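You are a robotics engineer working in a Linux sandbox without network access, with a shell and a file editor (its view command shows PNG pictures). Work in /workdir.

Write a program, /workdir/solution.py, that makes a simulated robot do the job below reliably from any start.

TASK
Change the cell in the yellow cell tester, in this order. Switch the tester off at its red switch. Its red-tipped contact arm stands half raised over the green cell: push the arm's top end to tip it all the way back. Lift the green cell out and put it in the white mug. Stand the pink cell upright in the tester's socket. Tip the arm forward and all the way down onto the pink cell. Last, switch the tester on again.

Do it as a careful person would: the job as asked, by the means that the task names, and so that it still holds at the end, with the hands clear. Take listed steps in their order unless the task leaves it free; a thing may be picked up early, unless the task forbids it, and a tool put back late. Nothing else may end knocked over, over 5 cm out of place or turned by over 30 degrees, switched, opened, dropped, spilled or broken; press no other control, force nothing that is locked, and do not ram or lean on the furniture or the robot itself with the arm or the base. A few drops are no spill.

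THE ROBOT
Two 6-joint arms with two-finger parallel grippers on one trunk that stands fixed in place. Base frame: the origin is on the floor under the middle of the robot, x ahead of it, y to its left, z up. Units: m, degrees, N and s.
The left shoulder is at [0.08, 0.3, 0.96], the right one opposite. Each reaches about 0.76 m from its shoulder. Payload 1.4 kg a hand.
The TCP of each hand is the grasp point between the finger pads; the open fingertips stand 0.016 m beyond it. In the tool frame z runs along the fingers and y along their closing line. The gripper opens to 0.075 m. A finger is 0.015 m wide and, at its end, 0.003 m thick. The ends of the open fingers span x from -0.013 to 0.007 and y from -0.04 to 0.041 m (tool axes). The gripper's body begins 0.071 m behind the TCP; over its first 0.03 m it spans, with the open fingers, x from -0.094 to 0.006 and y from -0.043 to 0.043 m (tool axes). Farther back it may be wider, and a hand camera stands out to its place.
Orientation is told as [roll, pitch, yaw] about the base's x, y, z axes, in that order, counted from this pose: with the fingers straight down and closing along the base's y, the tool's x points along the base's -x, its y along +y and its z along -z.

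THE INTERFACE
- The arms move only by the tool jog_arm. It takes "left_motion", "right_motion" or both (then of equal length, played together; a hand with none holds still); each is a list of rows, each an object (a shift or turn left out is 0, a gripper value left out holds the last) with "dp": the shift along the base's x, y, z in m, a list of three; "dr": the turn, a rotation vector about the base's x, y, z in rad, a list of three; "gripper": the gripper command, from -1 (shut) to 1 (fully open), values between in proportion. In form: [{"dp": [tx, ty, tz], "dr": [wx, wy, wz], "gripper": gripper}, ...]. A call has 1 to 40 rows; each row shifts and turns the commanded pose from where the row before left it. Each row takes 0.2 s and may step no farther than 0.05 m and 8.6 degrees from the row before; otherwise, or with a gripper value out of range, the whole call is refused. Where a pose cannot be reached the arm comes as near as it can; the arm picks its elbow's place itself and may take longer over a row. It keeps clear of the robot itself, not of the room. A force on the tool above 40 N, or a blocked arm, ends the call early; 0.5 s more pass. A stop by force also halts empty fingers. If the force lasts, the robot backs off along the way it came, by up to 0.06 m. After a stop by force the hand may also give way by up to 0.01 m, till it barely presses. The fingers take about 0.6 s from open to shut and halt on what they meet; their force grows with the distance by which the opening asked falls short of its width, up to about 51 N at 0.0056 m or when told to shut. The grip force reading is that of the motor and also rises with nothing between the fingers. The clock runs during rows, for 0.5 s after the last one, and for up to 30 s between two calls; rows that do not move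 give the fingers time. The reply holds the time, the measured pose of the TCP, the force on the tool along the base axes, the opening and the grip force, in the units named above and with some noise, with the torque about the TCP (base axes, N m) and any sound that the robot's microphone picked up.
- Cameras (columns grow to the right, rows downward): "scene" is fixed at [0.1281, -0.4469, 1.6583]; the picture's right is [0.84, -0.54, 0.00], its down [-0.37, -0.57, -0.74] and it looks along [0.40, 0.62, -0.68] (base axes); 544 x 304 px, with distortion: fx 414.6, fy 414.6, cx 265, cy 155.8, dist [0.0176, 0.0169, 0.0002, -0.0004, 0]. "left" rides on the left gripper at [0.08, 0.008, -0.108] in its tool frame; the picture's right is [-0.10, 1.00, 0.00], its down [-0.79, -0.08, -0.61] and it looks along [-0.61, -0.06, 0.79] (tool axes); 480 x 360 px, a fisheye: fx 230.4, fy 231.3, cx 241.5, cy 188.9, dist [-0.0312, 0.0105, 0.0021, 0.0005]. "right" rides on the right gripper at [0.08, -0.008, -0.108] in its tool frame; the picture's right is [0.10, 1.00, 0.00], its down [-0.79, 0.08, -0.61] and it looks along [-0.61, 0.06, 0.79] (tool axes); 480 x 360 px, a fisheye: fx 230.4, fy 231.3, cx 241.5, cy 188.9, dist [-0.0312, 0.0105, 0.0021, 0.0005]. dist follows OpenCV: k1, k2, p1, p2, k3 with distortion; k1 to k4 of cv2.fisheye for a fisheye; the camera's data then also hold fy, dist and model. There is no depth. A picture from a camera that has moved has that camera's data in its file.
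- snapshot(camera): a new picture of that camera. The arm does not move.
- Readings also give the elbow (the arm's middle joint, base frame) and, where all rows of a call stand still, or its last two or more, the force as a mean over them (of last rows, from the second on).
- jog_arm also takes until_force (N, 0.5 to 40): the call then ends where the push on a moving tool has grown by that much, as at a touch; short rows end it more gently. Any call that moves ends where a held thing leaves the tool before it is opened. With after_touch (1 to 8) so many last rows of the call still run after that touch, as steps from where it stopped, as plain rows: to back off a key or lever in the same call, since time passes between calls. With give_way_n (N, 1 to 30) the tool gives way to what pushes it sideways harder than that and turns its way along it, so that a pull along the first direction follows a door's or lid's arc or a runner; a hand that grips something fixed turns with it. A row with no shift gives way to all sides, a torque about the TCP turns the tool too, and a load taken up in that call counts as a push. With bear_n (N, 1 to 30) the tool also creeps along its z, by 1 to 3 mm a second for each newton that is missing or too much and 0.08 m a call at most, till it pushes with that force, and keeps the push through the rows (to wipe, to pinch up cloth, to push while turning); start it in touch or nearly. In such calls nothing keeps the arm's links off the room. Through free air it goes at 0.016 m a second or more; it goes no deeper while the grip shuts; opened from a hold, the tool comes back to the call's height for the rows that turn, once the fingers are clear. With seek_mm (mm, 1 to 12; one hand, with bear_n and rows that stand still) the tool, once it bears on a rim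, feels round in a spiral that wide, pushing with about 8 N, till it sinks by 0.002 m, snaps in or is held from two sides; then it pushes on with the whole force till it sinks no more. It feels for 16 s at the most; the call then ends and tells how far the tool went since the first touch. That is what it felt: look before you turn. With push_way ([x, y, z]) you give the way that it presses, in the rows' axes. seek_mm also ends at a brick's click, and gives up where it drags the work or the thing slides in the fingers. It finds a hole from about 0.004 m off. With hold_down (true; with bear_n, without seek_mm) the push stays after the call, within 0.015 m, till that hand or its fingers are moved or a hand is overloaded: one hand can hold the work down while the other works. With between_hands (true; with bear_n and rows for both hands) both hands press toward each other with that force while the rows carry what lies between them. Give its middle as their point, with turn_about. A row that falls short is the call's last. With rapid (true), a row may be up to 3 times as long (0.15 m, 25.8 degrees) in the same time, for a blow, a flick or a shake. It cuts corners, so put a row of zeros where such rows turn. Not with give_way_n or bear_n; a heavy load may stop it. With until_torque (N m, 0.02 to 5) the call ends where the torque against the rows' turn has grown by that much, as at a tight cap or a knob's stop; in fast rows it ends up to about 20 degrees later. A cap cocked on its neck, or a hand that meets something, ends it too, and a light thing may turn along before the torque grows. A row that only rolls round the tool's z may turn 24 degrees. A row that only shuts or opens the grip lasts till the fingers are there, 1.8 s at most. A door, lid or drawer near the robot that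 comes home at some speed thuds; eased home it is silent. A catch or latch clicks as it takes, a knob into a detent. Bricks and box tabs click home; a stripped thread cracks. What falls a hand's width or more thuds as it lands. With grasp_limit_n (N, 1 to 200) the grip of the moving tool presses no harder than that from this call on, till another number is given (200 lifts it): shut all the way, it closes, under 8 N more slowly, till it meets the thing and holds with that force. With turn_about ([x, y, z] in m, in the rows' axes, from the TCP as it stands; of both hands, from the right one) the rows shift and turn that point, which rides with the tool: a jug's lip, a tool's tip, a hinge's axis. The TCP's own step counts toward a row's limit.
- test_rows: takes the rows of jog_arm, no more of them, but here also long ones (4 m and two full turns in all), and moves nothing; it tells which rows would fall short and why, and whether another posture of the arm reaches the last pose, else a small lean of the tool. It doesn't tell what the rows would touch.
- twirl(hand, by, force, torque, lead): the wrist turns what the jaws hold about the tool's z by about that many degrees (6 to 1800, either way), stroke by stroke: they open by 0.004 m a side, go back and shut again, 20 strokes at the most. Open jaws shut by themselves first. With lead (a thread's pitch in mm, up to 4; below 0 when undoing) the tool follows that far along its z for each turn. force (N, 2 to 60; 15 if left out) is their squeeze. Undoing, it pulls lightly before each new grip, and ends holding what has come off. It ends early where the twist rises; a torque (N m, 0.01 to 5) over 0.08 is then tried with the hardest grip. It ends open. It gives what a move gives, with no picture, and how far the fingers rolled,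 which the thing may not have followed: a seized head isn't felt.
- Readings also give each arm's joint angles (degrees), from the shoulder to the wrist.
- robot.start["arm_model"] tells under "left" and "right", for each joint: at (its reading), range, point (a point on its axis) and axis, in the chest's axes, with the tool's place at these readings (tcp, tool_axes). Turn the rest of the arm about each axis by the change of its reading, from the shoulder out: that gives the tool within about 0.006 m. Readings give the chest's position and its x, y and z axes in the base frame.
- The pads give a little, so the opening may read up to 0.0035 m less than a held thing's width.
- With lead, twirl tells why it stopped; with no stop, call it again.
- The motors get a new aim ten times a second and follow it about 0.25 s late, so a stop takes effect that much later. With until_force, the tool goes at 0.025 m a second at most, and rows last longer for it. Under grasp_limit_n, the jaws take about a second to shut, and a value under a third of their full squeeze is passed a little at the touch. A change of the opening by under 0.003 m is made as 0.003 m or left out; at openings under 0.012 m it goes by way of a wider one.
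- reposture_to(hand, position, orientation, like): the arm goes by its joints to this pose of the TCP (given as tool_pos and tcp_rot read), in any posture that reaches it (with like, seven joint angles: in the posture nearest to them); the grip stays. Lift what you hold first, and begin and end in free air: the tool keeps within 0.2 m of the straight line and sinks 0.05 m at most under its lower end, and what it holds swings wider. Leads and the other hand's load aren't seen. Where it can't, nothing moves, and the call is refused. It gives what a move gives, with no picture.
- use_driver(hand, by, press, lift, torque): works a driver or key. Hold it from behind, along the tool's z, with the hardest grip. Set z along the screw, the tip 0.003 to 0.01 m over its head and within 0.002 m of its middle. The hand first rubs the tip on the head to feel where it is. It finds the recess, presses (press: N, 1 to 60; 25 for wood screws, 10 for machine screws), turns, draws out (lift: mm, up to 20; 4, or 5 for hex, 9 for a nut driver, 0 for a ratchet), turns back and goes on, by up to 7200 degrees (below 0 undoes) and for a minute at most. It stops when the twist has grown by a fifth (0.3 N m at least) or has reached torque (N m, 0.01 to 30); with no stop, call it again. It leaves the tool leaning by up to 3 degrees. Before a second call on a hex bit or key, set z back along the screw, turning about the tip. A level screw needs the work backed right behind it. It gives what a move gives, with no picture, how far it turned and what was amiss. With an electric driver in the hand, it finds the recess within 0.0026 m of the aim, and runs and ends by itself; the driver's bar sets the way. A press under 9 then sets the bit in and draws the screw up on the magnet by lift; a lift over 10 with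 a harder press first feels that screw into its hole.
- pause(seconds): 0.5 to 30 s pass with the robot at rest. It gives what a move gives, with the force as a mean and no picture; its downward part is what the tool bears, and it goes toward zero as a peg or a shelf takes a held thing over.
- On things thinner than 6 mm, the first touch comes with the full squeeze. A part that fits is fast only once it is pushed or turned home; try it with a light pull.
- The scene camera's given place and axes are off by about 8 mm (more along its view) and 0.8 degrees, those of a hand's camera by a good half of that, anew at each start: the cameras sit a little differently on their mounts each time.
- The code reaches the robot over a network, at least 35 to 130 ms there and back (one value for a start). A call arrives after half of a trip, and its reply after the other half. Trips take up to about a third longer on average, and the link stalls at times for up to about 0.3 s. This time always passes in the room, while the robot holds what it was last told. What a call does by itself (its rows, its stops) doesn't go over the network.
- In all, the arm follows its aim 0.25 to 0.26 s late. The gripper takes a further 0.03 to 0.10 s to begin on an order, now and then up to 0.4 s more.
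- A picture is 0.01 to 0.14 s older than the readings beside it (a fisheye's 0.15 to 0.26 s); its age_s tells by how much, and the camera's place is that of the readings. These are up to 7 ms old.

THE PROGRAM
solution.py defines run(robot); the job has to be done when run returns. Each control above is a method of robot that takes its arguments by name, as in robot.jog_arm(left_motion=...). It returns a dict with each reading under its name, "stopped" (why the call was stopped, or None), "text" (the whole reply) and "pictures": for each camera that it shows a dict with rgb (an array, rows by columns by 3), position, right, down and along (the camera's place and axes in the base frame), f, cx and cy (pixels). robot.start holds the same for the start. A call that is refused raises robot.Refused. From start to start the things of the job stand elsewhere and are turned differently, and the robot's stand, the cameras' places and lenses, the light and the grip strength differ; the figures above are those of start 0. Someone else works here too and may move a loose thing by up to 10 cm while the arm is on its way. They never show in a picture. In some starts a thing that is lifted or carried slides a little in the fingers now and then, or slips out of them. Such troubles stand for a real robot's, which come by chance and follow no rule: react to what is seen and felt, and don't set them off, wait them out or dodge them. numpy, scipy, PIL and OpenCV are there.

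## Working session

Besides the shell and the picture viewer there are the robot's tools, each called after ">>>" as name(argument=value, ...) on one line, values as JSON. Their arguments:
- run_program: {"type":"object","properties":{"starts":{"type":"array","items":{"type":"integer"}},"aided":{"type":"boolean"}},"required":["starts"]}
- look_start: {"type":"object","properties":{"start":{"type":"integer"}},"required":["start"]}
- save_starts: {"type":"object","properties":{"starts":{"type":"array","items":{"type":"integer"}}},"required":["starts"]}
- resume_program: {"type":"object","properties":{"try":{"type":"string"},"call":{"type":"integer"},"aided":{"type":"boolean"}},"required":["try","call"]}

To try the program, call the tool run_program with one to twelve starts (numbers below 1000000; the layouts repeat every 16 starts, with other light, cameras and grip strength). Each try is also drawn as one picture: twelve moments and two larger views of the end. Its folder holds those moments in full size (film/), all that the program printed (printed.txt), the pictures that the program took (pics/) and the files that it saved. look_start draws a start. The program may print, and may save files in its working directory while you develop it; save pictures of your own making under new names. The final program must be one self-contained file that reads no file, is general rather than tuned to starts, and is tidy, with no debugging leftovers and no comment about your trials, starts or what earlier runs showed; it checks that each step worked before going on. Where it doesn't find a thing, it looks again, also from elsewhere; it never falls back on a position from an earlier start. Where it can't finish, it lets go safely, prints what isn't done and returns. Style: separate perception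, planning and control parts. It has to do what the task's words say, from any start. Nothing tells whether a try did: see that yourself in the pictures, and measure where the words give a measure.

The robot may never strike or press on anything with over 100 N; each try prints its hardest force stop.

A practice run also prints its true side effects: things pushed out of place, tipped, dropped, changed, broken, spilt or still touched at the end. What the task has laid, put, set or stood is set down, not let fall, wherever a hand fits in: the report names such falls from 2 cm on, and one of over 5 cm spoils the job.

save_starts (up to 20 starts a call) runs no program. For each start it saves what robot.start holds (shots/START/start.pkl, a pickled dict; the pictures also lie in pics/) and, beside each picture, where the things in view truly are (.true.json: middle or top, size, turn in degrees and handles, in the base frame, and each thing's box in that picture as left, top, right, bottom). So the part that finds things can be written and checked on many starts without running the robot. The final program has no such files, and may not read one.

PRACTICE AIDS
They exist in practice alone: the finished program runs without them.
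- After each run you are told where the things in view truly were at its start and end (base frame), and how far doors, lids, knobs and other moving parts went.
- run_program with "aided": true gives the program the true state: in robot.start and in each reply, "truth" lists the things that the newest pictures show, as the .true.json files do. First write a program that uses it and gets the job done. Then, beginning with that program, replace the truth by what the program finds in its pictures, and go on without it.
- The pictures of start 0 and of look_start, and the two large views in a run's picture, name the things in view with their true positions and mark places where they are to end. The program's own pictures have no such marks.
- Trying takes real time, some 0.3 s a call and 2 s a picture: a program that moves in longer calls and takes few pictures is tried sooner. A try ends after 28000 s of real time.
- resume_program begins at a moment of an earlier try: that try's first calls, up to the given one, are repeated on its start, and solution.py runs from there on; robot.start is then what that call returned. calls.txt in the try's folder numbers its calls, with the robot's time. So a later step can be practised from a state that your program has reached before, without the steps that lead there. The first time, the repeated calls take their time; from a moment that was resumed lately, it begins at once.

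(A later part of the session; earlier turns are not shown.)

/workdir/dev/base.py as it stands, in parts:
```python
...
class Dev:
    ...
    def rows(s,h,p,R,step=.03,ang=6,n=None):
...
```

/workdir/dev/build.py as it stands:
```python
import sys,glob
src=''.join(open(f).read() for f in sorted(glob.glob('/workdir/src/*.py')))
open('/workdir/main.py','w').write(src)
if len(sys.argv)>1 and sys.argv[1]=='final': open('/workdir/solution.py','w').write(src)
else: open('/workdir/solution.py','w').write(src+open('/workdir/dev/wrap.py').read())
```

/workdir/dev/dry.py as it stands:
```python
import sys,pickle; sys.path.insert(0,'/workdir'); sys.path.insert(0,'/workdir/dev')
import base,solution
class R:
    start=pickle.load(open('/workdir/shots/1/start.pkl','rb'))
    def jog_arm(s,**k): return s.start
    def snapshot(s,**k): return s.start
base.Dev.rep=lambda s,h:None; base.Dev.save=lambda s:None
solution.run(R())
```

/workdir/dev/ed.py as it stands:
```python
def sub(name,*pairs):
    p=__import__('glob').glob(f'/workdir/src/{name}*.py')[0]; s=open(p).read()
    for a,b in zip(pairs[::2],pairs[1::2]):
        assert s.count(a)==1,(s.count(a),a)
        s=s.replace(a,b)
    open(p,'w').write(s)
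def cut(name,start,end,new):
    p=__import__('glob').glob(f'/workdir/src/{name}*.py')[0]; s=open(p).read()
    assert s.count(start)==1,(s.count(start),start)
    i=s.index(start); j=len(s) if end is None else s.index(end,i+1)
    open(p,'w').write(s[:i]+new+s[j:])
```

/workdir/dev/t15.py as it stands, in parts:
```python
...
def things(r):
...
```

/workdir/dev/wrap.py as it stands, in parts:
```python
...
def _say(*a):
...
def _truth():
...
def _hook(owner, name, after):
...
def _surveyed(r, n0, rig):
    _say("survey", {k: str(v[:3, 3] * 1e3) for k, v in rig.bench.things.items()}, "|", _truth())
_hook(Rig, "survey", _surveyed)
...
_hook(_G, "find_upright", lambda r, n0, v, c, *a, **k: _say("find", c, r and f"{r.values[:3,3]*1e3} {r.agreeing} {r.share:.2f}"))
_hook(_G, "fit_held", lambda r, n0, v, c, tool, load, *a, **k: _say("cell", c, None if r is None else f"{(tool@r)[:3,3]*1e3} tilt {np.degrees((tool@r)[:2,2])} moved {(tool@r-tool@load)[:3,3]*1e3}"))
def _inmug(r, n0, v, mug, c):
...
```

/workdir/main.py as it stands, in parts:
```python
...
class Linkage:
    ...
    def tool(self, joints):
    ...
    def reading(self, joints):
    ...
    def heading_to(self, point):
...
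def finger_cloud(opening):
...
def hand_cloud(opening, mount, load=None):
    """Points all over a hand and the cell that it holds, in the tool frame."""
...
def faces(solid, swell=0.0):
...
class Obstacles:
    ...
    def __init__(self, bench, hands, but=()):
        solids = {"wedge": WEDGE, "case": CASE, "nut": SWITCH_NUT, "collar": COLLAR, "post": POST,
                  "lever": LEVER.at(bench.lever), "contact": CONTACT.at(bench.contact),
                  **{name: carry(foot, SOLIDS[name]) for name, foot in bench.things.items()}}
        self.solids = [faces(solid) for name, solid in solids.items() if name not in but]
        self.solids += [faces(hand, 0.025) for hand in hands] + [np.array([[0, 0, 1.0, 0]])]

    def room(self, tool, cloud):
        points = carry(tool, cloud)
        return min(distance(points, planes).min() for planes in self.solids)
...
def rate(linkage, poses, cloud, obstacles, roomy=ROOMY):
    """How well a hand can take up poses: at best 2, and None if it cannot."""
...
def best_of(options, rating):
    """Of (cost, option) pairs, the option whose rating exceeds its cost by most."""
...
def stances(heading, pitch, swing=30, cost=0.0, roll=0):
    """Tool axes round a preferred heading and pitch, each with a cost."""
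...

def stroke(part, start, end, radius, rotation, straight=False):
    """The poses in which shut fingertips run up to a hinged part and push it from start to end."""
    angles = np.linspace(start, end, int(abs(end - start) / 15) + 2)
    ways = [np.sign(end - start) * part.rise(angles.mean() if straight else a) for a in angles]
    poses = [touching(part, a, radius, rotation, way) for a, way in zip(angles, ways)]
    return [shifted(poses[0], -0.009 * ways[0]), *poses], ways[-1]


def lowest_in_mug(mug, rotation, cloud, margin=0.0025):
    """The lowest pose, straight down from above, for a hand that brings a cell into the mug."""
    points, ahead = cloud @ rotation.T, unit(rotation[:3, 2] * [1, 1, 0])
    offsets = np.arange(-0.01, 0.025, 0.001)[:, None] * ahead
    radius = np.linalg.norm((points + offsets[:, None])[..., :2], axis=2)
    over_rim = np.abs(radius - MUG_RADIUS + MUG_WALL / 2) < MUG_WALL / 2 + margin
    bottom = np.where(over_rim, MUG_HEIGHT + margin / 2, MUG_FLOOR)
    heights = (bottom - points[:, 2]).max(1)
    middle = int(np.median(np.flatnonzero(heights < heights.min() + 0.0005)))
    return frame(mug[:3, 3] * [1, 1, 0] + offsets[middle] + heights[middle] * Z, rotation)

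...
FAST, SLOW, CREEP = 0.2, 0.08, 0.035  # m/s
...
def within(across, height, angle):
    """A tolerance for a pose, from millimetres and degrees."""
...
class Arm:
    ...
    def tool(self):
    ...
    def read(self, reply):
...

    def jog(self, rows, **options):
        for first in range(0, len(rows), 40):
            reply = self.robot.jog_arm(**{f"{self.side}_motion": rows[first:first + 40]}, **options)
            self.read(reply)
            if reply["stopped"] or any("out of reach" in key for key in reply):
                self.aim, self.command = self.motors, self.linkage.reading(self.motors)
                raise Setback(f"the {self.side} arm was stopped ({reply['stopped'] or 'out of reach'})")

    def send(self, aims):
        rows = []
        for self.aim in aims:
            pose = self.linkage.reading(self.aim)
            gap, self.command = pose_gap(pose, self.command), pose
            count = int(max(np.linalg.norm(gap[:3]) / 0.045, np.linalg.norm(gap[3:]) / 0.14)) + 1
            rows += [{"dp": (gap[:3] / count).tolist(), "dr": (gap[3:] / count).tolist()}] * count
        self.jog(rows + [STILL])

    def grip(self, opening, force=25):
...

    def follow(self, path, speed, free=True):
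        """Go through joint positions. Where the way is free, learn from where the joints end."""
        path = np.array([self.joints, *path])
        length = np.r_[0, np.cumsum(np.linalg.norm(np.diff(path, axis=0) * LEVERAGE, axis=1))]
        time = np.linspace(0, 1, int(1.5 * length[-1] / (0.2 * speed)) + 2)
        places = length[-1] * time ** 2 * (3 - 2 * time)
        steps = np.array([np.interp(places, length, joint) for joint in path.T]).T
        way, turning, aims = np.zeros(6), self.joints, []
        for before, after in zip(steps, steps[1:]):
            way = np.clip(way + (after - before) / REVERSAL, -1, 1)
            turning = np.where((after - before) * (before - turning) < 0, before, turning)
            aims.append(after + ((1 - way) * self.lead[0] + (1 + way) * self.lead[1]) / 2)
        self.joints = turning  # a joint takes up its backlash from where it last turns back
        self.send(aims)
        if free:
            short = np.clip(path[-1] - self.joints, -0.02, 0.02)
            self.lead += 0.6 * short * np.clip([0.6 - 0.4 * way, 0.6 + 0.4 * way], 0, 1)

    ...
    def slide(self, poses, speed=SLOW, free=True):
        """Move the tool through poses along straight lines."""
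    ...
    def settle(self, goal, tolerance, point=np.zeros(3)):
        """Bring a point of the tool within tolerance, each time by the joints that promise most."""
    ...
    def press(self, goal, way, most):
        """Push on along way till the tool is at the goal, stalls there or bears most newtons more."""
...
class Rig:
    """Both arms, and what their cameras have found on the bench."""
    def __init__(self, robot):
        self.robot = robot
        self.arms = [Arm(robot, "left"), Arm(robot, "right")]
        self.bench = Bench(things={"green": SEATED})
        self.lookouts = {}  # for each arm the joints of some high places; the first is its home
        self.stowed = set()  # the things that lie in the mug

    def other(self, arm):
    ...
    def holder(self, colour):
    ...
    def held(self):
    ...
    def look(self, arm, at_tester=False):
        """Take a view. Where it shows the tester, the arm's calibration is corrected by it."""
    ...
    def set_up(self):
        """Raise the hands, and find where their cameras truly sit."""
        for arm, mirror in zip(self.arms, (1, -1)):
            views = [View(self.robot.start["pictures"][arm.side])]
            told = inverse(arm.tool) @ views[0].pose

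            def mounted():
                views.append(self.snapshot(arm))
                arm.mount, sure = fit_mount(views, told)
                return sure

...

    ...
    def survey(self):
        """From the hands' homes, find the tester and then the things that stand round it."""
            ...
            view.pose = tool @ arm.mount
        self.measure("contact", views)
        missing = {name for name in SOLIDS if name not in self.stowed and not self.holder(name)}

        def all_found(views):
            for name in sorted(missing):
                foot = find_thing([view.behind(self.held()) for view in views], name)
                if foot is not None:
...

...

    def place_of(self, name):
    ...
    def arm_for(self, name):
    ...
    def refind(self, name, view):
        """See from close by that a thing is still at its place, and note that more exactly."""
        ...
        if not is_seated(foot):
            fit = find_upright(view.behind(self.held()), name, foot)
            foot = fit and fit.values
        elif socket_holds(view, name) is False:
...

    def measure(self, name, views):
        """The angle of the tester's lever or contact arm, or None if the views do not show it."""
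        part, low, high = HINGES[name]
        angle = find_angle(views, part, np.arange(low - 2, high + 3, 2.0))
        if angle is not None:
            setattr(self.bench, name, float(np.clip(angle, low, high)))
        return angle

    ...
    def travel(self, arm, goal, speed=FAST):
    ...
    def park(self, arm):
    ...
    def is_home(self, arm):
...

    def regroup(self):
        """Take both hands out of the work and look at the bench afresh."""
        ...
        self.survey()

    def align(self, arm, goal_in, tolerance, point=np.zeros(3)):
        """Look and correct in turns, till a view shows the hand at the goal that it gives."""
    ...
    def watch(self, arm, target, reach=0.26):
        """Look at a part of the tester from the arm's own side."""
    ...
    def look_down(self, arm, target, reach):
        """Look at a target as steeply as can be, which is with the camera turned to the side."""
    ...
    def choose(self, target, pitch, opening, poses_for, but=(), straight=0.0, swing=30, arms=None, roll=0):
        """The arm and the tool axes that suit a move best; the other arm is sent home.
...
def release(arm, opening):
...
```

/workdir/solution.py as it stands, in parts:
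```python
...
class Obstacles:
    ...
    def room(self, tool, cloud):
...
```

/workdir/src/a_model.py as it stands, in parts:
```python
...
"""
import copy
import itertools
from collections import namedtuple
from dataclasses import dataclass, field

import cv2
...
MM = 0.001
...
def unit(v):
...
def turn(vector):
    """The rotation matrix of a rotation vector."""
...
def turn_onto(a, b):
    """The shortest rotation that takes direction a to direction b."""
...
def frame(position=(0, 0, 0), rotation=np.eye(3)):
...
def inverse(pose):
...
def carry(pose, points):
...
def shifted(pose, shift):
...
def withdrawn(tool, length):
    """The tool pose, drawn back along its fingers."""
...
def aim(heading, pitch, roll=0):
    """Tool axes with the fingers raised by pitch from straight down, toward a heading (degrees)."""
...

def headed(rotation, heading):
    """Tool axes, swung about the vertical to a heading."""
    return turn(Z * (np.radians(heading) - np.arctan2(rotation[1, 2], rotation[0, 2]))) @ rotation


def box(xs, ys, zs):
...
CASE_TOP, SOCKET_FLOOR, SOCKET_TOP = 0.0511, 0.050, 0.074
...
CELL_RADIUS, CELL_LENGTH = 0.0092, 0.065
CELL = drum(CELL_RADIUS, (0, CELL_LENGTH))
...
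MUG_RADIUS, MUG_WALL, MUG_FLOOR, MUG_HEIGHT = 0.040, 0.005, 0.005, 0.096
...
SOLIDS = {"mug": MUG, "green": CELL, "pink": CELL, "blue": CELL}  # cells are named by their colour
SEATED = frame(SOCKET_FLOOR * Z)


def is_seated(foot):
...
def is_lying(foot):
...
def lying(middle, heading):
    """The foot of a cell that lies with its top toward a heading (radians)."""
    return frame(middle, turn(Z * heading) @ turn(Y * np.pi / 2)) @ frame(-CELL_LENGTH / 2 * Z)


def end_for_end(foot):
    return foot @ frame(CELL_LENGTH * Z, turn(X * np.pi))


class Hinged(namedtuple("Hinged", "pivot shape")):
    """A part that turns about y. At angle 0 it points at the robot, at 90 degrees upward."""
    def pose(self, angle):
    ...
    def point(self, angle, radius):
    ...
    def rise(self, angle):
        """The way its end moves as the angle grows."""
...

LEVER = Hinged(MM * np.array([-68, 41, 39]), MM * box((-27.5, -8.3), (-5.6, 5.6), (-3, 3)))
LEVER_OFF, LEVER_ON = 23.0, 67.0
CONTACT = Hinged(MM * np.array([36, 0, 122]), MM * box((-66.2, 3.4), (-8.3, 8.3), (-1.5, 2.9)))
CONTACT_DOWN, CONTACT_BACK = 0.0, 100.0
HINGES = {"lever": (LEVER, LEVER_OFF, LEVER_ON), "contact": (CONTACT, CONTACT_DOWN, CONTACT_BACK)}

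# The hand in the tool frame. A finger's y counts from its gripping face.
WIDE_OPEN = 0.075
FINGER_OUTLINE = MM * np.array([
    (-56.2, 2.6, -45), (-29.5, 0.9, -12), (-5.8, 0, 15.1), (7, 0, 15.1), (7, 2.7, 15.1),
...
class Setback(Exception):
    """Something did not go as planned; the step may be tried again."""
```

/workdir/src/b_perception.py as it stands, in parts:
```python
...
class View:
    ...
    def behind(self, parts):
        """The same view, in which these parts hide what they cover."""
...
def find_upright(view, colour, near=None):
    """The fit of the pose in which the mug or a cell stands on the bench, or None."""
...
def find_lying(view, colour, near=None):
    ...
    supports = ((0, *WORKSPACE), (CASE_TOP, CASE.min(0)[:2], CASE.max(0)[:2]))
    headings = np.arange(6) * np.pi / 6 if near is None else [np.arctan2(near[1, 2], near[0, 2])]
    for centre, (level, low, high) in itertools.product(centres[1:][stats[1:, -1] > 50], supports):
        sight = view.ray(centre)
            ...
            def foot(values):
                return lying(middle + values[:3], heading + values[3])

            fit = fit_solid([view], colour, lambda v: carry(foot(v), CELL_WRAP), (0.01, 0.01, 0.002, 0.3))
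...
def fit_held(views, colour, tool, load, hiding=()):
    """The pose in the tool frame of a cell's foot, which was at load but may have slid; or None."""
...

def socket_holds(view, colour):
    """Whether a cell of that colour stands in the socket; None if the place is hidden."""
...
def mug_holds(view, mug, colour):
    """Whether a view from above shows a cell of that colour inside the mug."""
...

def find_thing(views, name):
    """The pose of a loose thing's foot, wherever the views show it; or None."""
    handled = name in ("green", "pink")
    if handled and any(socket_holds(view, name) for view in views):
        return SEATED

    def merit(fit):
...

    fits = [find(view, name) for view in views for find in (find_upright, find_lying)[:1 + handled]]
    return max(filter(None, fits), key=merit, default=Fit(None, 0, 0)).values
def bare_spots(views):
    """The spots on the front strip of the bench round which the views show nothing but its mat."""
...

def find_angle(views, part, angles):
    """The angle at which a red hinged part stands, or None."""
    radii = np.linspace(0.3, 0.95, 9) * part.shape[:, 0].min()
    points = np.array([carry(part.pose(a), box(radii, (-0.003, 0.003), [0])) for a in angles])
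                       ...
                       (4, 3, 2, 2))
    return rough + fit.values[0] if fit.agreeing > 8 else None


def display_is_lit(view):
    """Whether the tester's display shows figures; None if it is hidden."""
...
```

```bash
cd /workdir && cp -r src dev/src_013 && cat > /tmp/e1.py <<'EOF'
exec(open('dev/ed.py').read())
# model
sub('a_','import copy\nimport itertools\nfrom collections import namedtuple\n','import copy\nimport itertools\nfrom collections import namedtuple\nfrom contextlib import suppress\n',
'''def headed(rotation, heading):
    """Tool axes, swung about the vertical to a heading."""
    return turn(Z * (np.radians(heading) - np.arctan2(rotation[1, 2], rotation[0, 2]))) @ rotation
''','''def heading_of(pose):
    """Where the z axis of a pose points, in degrees about the vertical."""
    return np.degrees(np.arctan2(pose[1, 2], pose[0, 2]))


def headed(rotation, heading):
    """Tool axes, swung about the vertical to a heading."""
    return turn(Z * np.radians(heading - heading_of(rotation))) @ rotation
''',
'''    """The foot of a cell that lies with its top toward a heading (radians)."""
    return frame(middle, turn(Z * heading) @ turn(Y * np.pi / 2)) @ frame(-CELL_LENGTH / 2 * Z)
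''','''    """The foot of a cell that lies with its top toward a heading."""
    return frame(middle, aim(heading, 90)) @ frame(-CELL_LENGTH / 2 * Z)
''')
# perception
sub('b_','''    headings = np.arange(6) * np.pi / 6 if near is None else [np.arctan2(near[1, 2], near[0, 2])]
''','''    headings = range(0, 180, 30) if near is None else [heading_of(near)]
''','''                return lying(middle + values[:3], heading + values[3])
''','''                return lying(middle + values[:3], heading + np.degrees(values[3]))
''','''def find_thing(views, name):
    """The pose of a loose thing's foot, wherever the views show it; or None."""
    handled = name in ("green", "pink")
    if handled and any(socket_holds(view, name) for view in views):
        return SEATED
''','''def find_thing(views, name, may_lie):
    """The pose of a loose thing's foot, wherever the views show it; or None."""
    if name in ("green", "pink") and any(socket_holds(view, name) for view in views):
        return SEATED
''','(find_upright, find_lying)[:1 + handled]]','(find_upright, find_lying)[:1 + may_lie]]')
# planning
sub('c_','''        self.solids += [faces(hand, 0.025) for hand in hands] + [np.array([[0, 0, 1.0, 0]])]
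''','''        self.solids += [faces(hand, 0.025) for hand in hands]
        if "bench" not in but:
            self.solids.append(np.array([[*Z, 0]]))
''','''def stroke(part, start, end, radius, rotation, straight=False):
    """The poses in which shut fingertips run up to a hinged part and push it from start to end."""
    angles = np.linspace(start, end, int(abs(end - start) / 15) + 2)
    ways = [np.sign(end - start) * part.rise(angles.mean() if straight else a) for a in angles]
''','''def stroke(part, start, upward, radius, rotation, straight=False):
    """The poses in which shut fingertips run up to a hinged part and push it to one of its ends."""
    end, sense = (part.high, 1) if upward else (part.low, -1)
    angles = np.linspace(start, end, int(abs(end - start) / 15) + 2)
    ways = [sense * part.rise(angles.mean() if straight else a) for a in angles]
''','''def lowest_in_mug(''','''def over_standing(foot, depth, rotation):
    """The tool pose that spans a standing cell at a depth below its top."""
    return frame(carry(foot, (CELL_LENGTH - depth) * Z), rotation)


def over_lying(foot, depth, pitch):
    """The same for a lying cell, with the fingers raised by pitch toward its top."""
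    rotation = aim(heading_of(foot), pitch)
    tips = (finger_cloud(0) @ rotation.T)[:, 2].min()
    return shifted(over_standing(foot, depth, rotation), (0.003 - CELL_RADIUS - tips) * Z)


def resting(load, rotation, spot, upright=True):
    """The tool pose, about as rotation, in which a held cell stands or lies on a spot."""
    axis = rotation @ load[:3, 2]
    rotation = turn_onto(axis, Z if upright else unit(axis * [1, 1, 0])) @ rotation
    cell = carry(load, CELL) @ rotation.T
    return frame(spot - np.r_[cell.mean(0)[:2], cell[:, 2].min()], rotation)


def lowest_in_mug(''')
sub('a_','namedtuple("Hinged", "pivot shape")','namedtuple("Hinged", "pivot shape low high")',
'''LEVER = Hinged(MM * np.array([-68, 41, 39]), MM * box((-27.5, -8.3), (-5.6, 5.6), (-3, 3)))
LEVER_OFF, LEVER_ON = 23.0, 67.0
CONTACT = Hinged(MM * np.array([36, 0, 122]), MM * box((-66.2, 3.4), (-8.3, 8.3), (-1.5, 2.9)))
CONTACT_DOWN, CONTACT_BACK = 0.0, 100.0
HINGES = {"lever": (LEVER, LEVER_OFF, LEVER_ON), "contact": (CONTACT, CONTACT_DOWN, CONTACT_BACK)}
''','''LEVER_OFF, LEVER_ON = 23.0, 67.0
LEVER = Hinged(MM * np.array([-68, 41, 39]), MM * box((-27.5, -8.3), (-5.6, 5.6), (-3, 3)),
               LEVER_OFF, LEVER_ON)
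CONTACT_DOWN, CONTACT_BACK = 0.0, 100.0
CONTACT = Hinged(MM * np.array([36, 0, 122]), MM * box((-66.2, 3.4), (-8.3, 8.3), (-1.5, 2.9)),
                 CONTACT_DOWN, CONTACT_BACK)
HINGES = {"lever": LEVER, "contact": CONTACT}
''')
sub('b_','''def find_angle(views, part, angles):
    """The angle at which a red hinged part stands, or None."""
''','''def find_angle(views, part):
    """The angle at which a red hinged part stands, or None."""
    angles = np.arange(part.low - 2, part.high + 3, 2.0)
''','''    return rough + fit.values[0] if fit.agreeing > 8 else None
''','''    return float(np.clip(rough + fit.values[0], part.low, part.high)) if fit.agreeing > 8 else None
''')
# control
cut('d_','    def jog(self, rows, **options):','    def send(self, aims):','''    def jog(self, rows, **options):
        for first in range(0, len(rows), 40):
            reply = self.robot.jog_arm(**{f"{self.side}_motion": rows[first:first + 40]}, **options)
            self.read(reply)
            stop = reply["stopped"] or next((key for key in reply if "out of reach" in key), None)
            if stop:
                self.aim, self.command = self.motors, self.linkage.reading(self.motors)
            self.check_hold()
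            if stop:
                raise Setback(f"the {self.side} arm was stopped ({stop})")

    def check_hold(self):
        if self.holds and not 1.4 * CELL_RADIUS < self.opening < 2.3 * CELL_RADIUS:
            lost, self.holds, self.load = self.holds, None, None
            raise Setback(f"the {lost} cell is not in the hand")

''')
sub('d_','''    def follow(self, path, speed, free=True):''','''    def release(self, opening):
        self.holds = self.load = None
        self.grip(opening)

    def follow(self, path, speed, free=True):''')
# rig
sub('e_','''        self.stowed = set()  # the things that lie in the mug
''','''        self.handled = set()  # the cells that a hand has closed on, and which may have fallen
        self.stowed = set()  # those that lie in the mug
        self.bare = []  # spots where a cell can be put down
''','''            told = inverse(arm.tool) @ views[0].pose
''','''            arm.mount = told = inverse(arm.tool) @ views[0].pose
''','''        self.measure("contact", views)
''','''        self.measure("contact", views)
        self.bare = bare_spots(views)
''','''foot = find_thing([view.behind(self.held()) for view in views], name)''','''foot = find_thing([v.behind(self.held()) for v in views], name, name in self.handled)''',
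'''            fit = find_upright(view.behind(self.held()), name, foot)
''','''            find = find_lying if is_lying(foot) else find_upright
            fit = find(view.behind(self.held()), name, foot)
''','''        part, low, high = HINGES[name]
        angle = find_angle(views, part, np.arange(low - 2, high + 3, 2.0))
        if angle is not None:
            setattr(self.bench, name, float(np.clip(angle, low, high)))
''','''        angle = find_angle(views, HINGES[name])
        if angle is not None:
            setattr(self.bench, name, angle)
''')
cut('e_','    def regroup(self):','    def align(','''    def retreat(self):
        """Take both hands out of the work and home, wherever they have been left."""
        for arm in self.lookouts:
            if not self.is_home(arm):
                if arm.holds is None and 0.004 < arm.opening < 0.03:
                    arm.grip(arm.opening + 0.006)
                arm.rise()
                self.park(arm)

''')
EOF
python3 /tmp/e1.py && cat > src/f_task.py <<'EOF'

# ------------------------------------------------------------------------------------- the job

STANDOFF, RETREAT = 0.07, 0.045
GRASP_OPENING, GRASP_DEPTH = 0.046, {"green": 0.009, "pink": 0.013}
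TRIES = 5


def push(rig, name, upward, radius, pitch, force, roll=0):
    """Push the lever or the contact arm to one end with the shut fingertips; gives the arm."""
    part = HINGES[name]

    def plan(rotation):
        return stroke(part, getattr(rig.bench, name), upward, radius, rotation, name == "lever")

    def poses_for(_, rotation):
        poses = plan(rotation)[0]
        return [withdrawn(poses[0], STANDOFF), poses[0], poses[-1]]

    arm, rotation = rig.choose(part.pivot, pitch, 0, poses_for, [name], straight=0.5, swing=10, roll=roll)
    arm.grip(0)
    rig.travel(arm, poses_for(arm, rotation)[0])
    view = rig.look(arm, at_tester=True)
    if name == "contact":
        rig.measure(name, [view])
    (ready, *poses), way = plan(rotation)
    arm.slide([ready])
    rig.align(arm, lambda _: ready, within(2.5, 2.5, 4))
    arm.slide(poses, CREEP, free=False)
    arm.press(shifted(poses[-1], way * MM), way, force)
    setattr(rig.bench, name, part.high if upward else part.low)
    off = shifted(arm.tool, -0.006 * way)
    arm.slide([off, withdrawn(off, RETREAT)])
    return arm


def views_of(rig, arm, target):
    """Ever more views of a part of the tester, starting with the hands where they are."""
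    other = rig.other(arm)
    yield [rig.look(arm), rig.look(other)]
    rig.park(arm)
    views = [rig.watch(other, target)]
    yield views
    rig.park(other)
    yield views + [rig.watch(arm, target)]


def check_contact(rig, arm, low, high):
    for views in views_of(rig, arm, CONTACT.pivot):
        angle = rig.measure("contact", views)
        if angle is not None and low <= angle <= high:
            return
    raise Setback("the contact arm has not gone far enough")


def check_display(rig, arm, lit):
    for views in views_of(rig, arm, LEVER.pivot):
        rig.measure("lever", views)
        if {display_is_lit(view) for view in views} - {None} == {lit}:
            return
    raise Setback(f"the display is not {'lit' if lit else 'dark'}")


def measure_load(arm, views):
    """See how the cell sits in the hand."""
    load = fit_held(views, arm.holds, arm.tool, arm.load)
    if load is None:
        raise Setback(f"the {arm.holds} cell is not seen in the hand")
    arm.load = load


def close_on(rig, arm, colour, grasp, lift):
    """Shut the fingers, which stand at grasp, on a cell and lift it."""
    rig.handled.add(colour)
    arm.grip(0)
    arm.holds, arm.load = colour, inverse(grasp) @ rig.bench.things.pop(colour)
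    arm.check_hold()
    lifted = shifted(arm.tool, lift * Z)
    arm.slide([lifted], CREEP)
    arm.settle(lifted, within(8, 5, 5))


def touch_down(arm, goal, across, force):
    """Lower the hand onto a goal, having made sure of its place just above it."""
    above = shifted(goal, 0.015 * Z)
    arm.slide([above])
    arm.settle(above, within(across, 5, 2))
    arm.slide([goal], CREEP, free=False)
    arm.press(goal, -Z, force)


def take_standing(rig, arm, colour, rotation, lift):
    """Grasp a standing cell by its top and lift it."""
    def grasp():
        return over_standing(rig.place_of(colour), GRASP_DEPTH[colour], rotation)

    def grasp_in(view):
        rig.refind(colour, view)
        return grasp()

    arm.grip(GRASP_OPENING)
    rig.travel(arm, withdrawn(grasp(), STANDOFF))
    arm.slide([grasp_in(rig.look(arm, at_tester=is_seated(rig.place_of(colour))))])
    close_on(rig, arm, colour, rig.align(arm, grasp_in, within(1.5, 2, 2)), lift)


def rate_lying(rig, colour):
    """How well an arm can come down to a grasp of that cell when it lies."""
    obstacles = rig.obstacles(but=[colour, "bench"])
    clouds = {arm: hand_cloud(GRASP_OPENING, arm.mount) for arm in rig.arms}
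    return lambda arm, grasp: rate(arm.linkage, [grasp, shifted(grasp, STANDOFF * Z)], clouds[arm], obstacles)


def take_lying(rig, colour, arms, grasps):
    """Lift a lying cell with the best of some grasps, each a function of its foot; gives the arm."""
    foot, rating = rig.place_of(colour), rate_lying(rig, colour)
    arm, grasp_of = best_of([(0, option) for option in itertools.product(arms, grasps)],
                            lambda option: rating(option[0], option[1](foot)))
    rig.park(rig.other(arm))
    arm.grip(GRASP_OPENING)
    rig.travel(arm, shifted(grasp_of(foot), STANDOFF * Z))
    rig.refind(colour, rig.look(arm))
    grasp = grasp_of(rig.place_of(colour))
    touch_down(arm, shifted(grasp, -0.003 * Z), 3, 3)
    close_on(rig, arm, colour, grasp, 0.04)
    return arm


def put_down(rig, arm, suits=lambda foot: True):
    """Set the held cell down on a bare spot, standing or lying as it is held, in a pose that suits."""
    obstacles, cloud = rig.obstacles(arm, but=["bench"]), arm.cloud(GRASP_OPENING)
    upright = not is_lying(arm.tool @ arm.load)
    options = [(np.linalg.norm(spot - arm.tool[:3, 3]) + abs(heading) / 500,
                resting(arm.load, headed(arm.tool[:3, :3], heading), spot, upright))
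               for spot in rig.bare for heading in range(-120, 121, 10)]

    def rating(tool):
        value = rate(arm.linkage, [tool, shifted(tool, STANDOFF * Z)], cloud, obstacles)
        return value if value and suits(tool @ arm.load) else None

    goal = best_of(options, rating)
    rig.travel(arm, shifted(goal, 0.04 * Z))
    rig.look(arm)
    touch_down(arm, shifted(goal, -0.003 * Z), 5, 3)
    rig.bench.things[arm.holds] = goal @ arm.load
    arm.release(GRASP_OPENING)
    arm.slide([withdrawn(arm.tool, STANDOFF)])


def lift_fallen(rig, colour, arms):
    """Take a fallen cell by its middle, lay it where one of the arms gets at its top, and take that."""
    def by_top(foot):
        return over_lying(foot, GRASP_DEPTH[colour], -30)

    by_middle = [lambda foot, p=pitch, e=end: over_lying(foot @ e, CELL_LENGTH / 2, p)
                 for pitch in (20, 30, 40) for end in (np.eye(4), END_FOR_END)]
    arm, rating = take_lying(rig, colour, rig.arms, by_middle), rate_lying(rig, colour)
    arm.load = polarised(rig.look(arm), arm.tool, arm.load)
    put_down(rig, arm, lambda foot: any(rating(a, by_top(foot)) for a in arms))
    return take_lying(rig, colour, arms, [by_top])


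def get_hold_of(rig, colour, arms, lift_standing):
    """The arm that holds a cell by its top; it is picked up first, if need be."""
    arm = rig.holder(colour)
    if arm and is_lying(arm.tool @ arm.load):
        put_down(rig, arm)
    elif arm:
        return arm
    return lift_fallen(rig, colour, arms) if is_lying(rig.place_of(colour)) else lift_standing(rig)


def lift_green(rig):
    arm, foot = rig.arm_for("mug"), rig.place_of("green")

    def poses_for(_, rotation):
        grasp = over_standing(foot, GRASP_DEPTH["green"], rotation)
        return [withdrawn(grasp, STANDOFF), grasp, shifted(grasp, 0.045 * Z)]

    _, rotation = rig.choose(foot[:3, 3], 50, GRASP_OPENING, poses_for, ["green"], arms=[arm])
    take_standing(rig, arm, "green", rotation, 0.045)
    return arm


def put_in_mug(rig, arm):
    measure_load(arm, [rig.look(arm)])
    opening = 2 * CELL_RADIUS + 0.0035
    cloud, mug = arm.cloud(opening), rig.place_of("mug")

    def lowest(rotation):
        return lowest_in_mug(rig.place_of("mug"), rotation, arm.cloud(opening))

    def above(rotation, gap):
        rotation = rotation @ turn(-Y * np.radians(10))
        cell = carry(arm.load, CELL) @ rotation.T
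        return frame((rig.place_of("mug")[:3, 3] - cell.mean(0)) * [1, 1, 0]
                     + Z * (MUG_HEIGHT + gap - cell[:, 2].min()), rotation)

    def above_in(view):
        measure_load(arm, [view])
        rig.refind("mug", view)
        return above(rotation, 0.012)

    obstacles = rig.obstacles(arm, but=["mug"])
    options = [(cost + 80 * carry(lowest_in_mug(mug, r, cloud) @ arm.load, CELL)[:, 2].min(), r)
               for cost, r in stances(arm.linkage.heading_to(mug[:3, 3]), 40, 20)]
    rotation = best_of(options, lambda r: rate(arm.linkage, [lowest(r), above(r, 0.025)], cloud,
                                               obstacles, 0.006))
    rig.travel(arm, shifted(above(rotation, 0.025), -0.03 * X))
    arm.slide([above_in(rig.look(arm))])
    rig.align(arm, above_in, within(3, 6, 3))
    goal = lowest(rotation)
    touch_down(arm, goal, 1.2, 2)
    arm.release(opening)
    arm.slide([shifted(arm.tool, 0.02 * Z), shifted(goal @ frame(rotation=turn(-Y * 0.17)), 0.06 * Z)])


def lift_pink(rig):
    foot = rig.place_of("pink")

    def poses_for(arm, rotation):
        grasp = over_standing(foot, GRASP_DEPTH["pink"], rotation)
        seated = over_standing(SEATED, GRASP_DEPTH["pink"], headed(rotation, arm.linkage.heading_to(np.zeros(3))))
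        return [withdrawn(grasp, STANDOFF), grasp, seated, shifted(seated, 0.05 * Z)]

    arm, rotation = rig.choose(foot[:3, 3], 55, GRASP_OPENING, poses_for, ["pink", "collar"], swing=60)
    take_standing(rig, arm, "pink", rotation, 0.03)
    return arm


def foot_height(arm):
    return (arm.tool @ arm.load)[2, 3]


def enter_socket(rig, arm, held_at):
    """Centre the held cell over the socket under both cameras, and lower it; tells if it went in."""
    def hover_in(view):
        measure_load(arm, [view, rig.look(rig.other(arm))])
        return held_at(SOCKET_TOP + 0.005)

    arm.slide([shifted(hover_in(rig.look(arm, at_tester=True)), 0.004 * Z)], CREEP)
    rig.align(arm, hover_in, within(0.8, 2.5, 2), arm.load[:3, 3])
    arm.slide([held_at(SOCKET_FLOOR)], CREEP, free=False)
    if foot_height(arm) < SOCKET_TOP - 0.007:
        return True
    arm.slide([held_at(SOCKET_TOP + 0.015)], CREEP, free=False)
    return False


def seat_pink(rig, arm):
    measure_load(arm, [rig.look(arm)])
    rotation = aim(arm.linkage.heading_to(np.zeros(3)), 55)

    def held_at(height):
        return resting(arm.load, rotation, height * Z)

    rig.travel(arm, held_at(SOCKET_TOP + 0.025))
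    rig.watch(rig.other(arm), SOCKET_TOP * Z, 0.28)
    if not any(enter_socket(rig, arm, held_at) for _ in range(3)):
        raise Setback("the pink cell does not go into the socket")
    arm.press(held_at(SOCKET_FLOOR - 0.001), -Z, 3)
    rig.look(arm)
    if foot_height(arm) > SOCKET_FLOOR + 0.008:
        raise Setback("the pink cell does not reach the socket's floor")
    arm.release(GRASP_OPENING)
    rig.bench.things["pink"] = SEATED
    arm.slide([withdrawn(arm.tool, RETREAT)])
    rig.refind("pink", rig.look(arm))


def draw_contact_forward(rig):
    """Pinch the contact arm lightly near its end and lead it forward along its arc."""
    def arc(rotation):
        return [frame(CONTACT.point(angle, 0.056) - 0.005 * rotation[:, 2], rotation)
                for angle in np.linspace(rig.bench.contact, 42, 8)]

    def poses_for(_, rotation):
        poses = arc(rotation)
        return [withdrawn(poses[0], STANDOFF), poses[0], poses[-1]]

    arm, rotation = rig.choose(CONTACT.pivot, 70, 0.036, poses_for, ["contact"], straight=1, swing=0)
    poses = arc(rotation)
    arm.grip(0.036)
    rig.travel(arm, withdrawn(poses[0], STANDOFF))
    rig.look(arm, at_tester=True)
    arm.slide(poses[:1])
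    rig.align(arm, lambda _: poses[0], within(2, 3, 3))
    arm.grip(0, force=5)
    arm.slide(poses[1:], CREEP, free=False)
    arm.slide([arm.tool], free=False)
    arm.grip(0.036)
    reach = carry(arm.tool, 0.005 * Z) - CONTACT.pivot
    rig.bench.contact = np.degrees(np.arctan2(reach[2], -reach[0]))
    arm.slide([withdrawn(arm.tool, RETREAT)])
    check_contact(rig, arm, CONTACT_DOWN, 65)


def switch_off(rig):
    rig.bench.lever = LEVER_ON
    check_display(rig, push(rig, "lever", upward=False, radius=0.018, pitch=45, force=8), lit=False)


def tip_contact_back(rig):
    arm = push(rig, "contact", upward=True, radius=0.056, pitch=75, force=3)
    check_contact(rig, arm, CONTACT_BACK - 3, CONTACT_BACK)


def move_green(rig):
    arm = rig.arm_for("mug")
    if rig.holder("green") or "green" in rig.bench.things:
        put_in_mug(rig, get_hold_of(rig, "green", [arm], lift_green))
    mug = rig.place_of("mug")
    rig.park(rig.other(arm))
    if not mug_holds(rig.look_down(arm, carry(mug, 0.03 * Z), 0.21), mug, "greenish"):
        raise Setback("the green cell is not seen in the mug")
    rig.stowed.add("green")


def move_pink(rig):
    if rig.holder("pink") or not is_seated(rig.place_of("pink")):
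        seat_pink(rig, get_hold_of(rig, "pink", rig.arms, lift_pink))


def lower_contact(rig):
    if rig.bench.contact > 65:
        draw_contact_forward(rig)
    arm = push(rig, "contact", upward=False, radius=0.05, pitch=65, force=4)
    check_contact(rig, arm, CONTACT_DOWN, CONTACT_DOWN + 2.5)


def switch_on(rig):
    rig.bench.lever = LEVER_OFF
    check_display(rig, push(rig, "lever", upward=True, radius=0.018, pitch=55, force=8, roll=-90), lit=True)


def check_result(rig):
    """With the hands clear, see that the work still holds."""
    arm = rig.arms[0]
    rig.refind("pink", rig.look(arm))
    check_contact(rig, arm, CONTACT_DOWN, CONTACT_DOWN + 4)
    check_display(rig, arm, lit=True)


STEPS = [("switch the tester off", switch_off),
         ("tip the contact arm back", tip_contact_back),
         ("put the green cell in the mug", move_green),
         ("stand the pink cell in the socket", move_pink),
         ("lower the contact arm onto the pink cell", lower_contact),
         ("switch the tester on", switch_on),
         ("make sure that it all holds", check_result)]


def attempt(rig, step):
    """Look over the bench, do a step and take the hands away; after a setback, start it afresh."""
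    for tries_left in reversed(range(TRIES)):
        try:
            rig.retreat()
            rig.survey()
            step(rig)
            for arm in rig.arms:
                rig.park(arm)
            return
        except Setback:
            if not tries_left:
                raise


def wind_up(rig):
    """Set down what a hand still holds, and take the hands away."""
    def empty_hands(rig):
        for arm in rig.arms:
            if arm.holds:
                put_down(rig, arm)

    with suppress(Setback, rig.robot.Refused):
        if any(arm.holds for arm in rig.arms):
            attempt(rig, empty_hands)
    with suppress(Setback, rig.robot.Refused):
        rig.retreat()


def run(robot):
    rig, to_do = Rig(robot), list(STEPS)
    try:
        rig.set_up()
        while to_do:
            attempt(rig, to_do[0][1])
            to_do.pop(0)
    except (Setback, robot.Refused) as reason:
        wind_up(rig)
        print(f"Stopped, as {reason}. Not done: " + "; ".join(name for name, _ in to_do))
EOF
python3 - <<'EOF'
exec(open('/workdir/dev/ed.py').read())
sub('a_','''

def end_for_end(foot):
    return foot @ frame(CELL_LENGTH * Z, turn(X * np.pi))
''','','''SEATED = frame(SOCKET_FLOOR * Z)
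''','''SEATED = frame(SOCKET_FLOOR * Z)
END_FOR_END = frame(CELL_LENGTH * Z, turn(X * np.pi))
''')
sub('b_','def socket_holds(','''def polarised(view, tool, load):
    """The foot of a held cell, one end of which faces the camera."""
    return load


def socket_holds(''')
EOF
python3 dev/build.py && python3 -c "import main"; grep -n "def \|class " dev/dry.py | head -20
```

```text
3:class R:
5:    def jog_arm(s,**k): return s.start
6:    def snapshot(s,**k): return s.start
```

```bash
cd /workdir && python3 - <<'EOF'
s=open('dev/wrap.py').read()
s=s.replace('''_hook(_G, "fit_held"''','''_hook(_G, "find_lying", lambda r, n0, v, c, *a, **k: _say("lying", c, r and f"{carry(r.values, .0325*Z)*1e3} h{heading_of(r.values):.0f} {r.agreeing} {r.share:.2f}"))
_hook(_G, "polarised", lambda r, n0, v, tool, load: _say("polarity", "kept" if r[:3, 2] @ load[:3, 2] > 0 else "flipped"))
_hook(_G, "fit_held"''')
s=s.replace('''for k, v in rig.bench.things.items()}, "|", _truth())''','''for k, v in rig.bench.things.items()}, len(rig.bare), "|", _truth())''')
open('dev/wrap.py','w').write(s)
EOF
cat > dev/exp2.py <<'EOF'

# harness: the cell is let fall over from a tilted stand, behind the program's back
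_take = take_standing; _DONE = []
def take_standing(rig, arm, colour, rotation, lift):
    _take(rig, arm, colour, rotation, lift)
    rng = np.random.default_rng(int(rig.robot.start["pictures"]["left"]["rgb"].sum()))
    which = _WHICH or rng.choice(["pink", "pink", "green"])
    if _DONE or colour != which: return
    _DONE.append(1)
    obstacles, cloud = rig.obstacles(arm, but=["bench"]), arm.cloud(0.04)
    for _ in range(3000):
        spot = rig.bare[rng.integers(len(rig.bare))]; lean = rng.uniform(0, 2 * np.pi)
        way = np.array([np.cos(lean), np.sin(lean), 0])
        if way[0] < -0.3 and spot[0] < -0.11: continue
        r = turn(np.cross(Z, way) * np.radians(28)) @ aim(arm.linkage.heading_to(spot), 50)
        cell = carry(arm.load, CELL) @ r.T
        goal = frame(spot - np.r_[cell.mean(0)[:2], cell[:, 2].min()], r)
        v = rate(arm.linkage, [goal, shifted(goal, 0.04 * Z)], cloud, obstacles)
        if v and v > 1.5 and carry(goal, hand_cloud(0.04, arm.mount))[:, 2].min() > 0.006 and obstacles.room(frame(spot + 0.05 * way), np.zeros((1, 3))) > 0.025: break
    _say("HARNESS", colour, spot * 1e3, round(np.degrees(lean)))
    rig.travel(arm, shifted(goal, 0.04 * Z)); touch_down(arm, goal, 5, 2)
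    holds, load = arm.holds, arm.load
    arm.release(0.07); arm.slide([withdrawn(arm.tool, 0.07)]); rig.robot.pause(seconds=3); arm.grip(0)
    arm.holds, arm.load = holds, load
    arm.check_hold()
_WHICH = None
EOF
python3 dev/build.py && cat dev/exp2.py >> solution.py && python3 -c "import solution"
```

```text
(no output)
```

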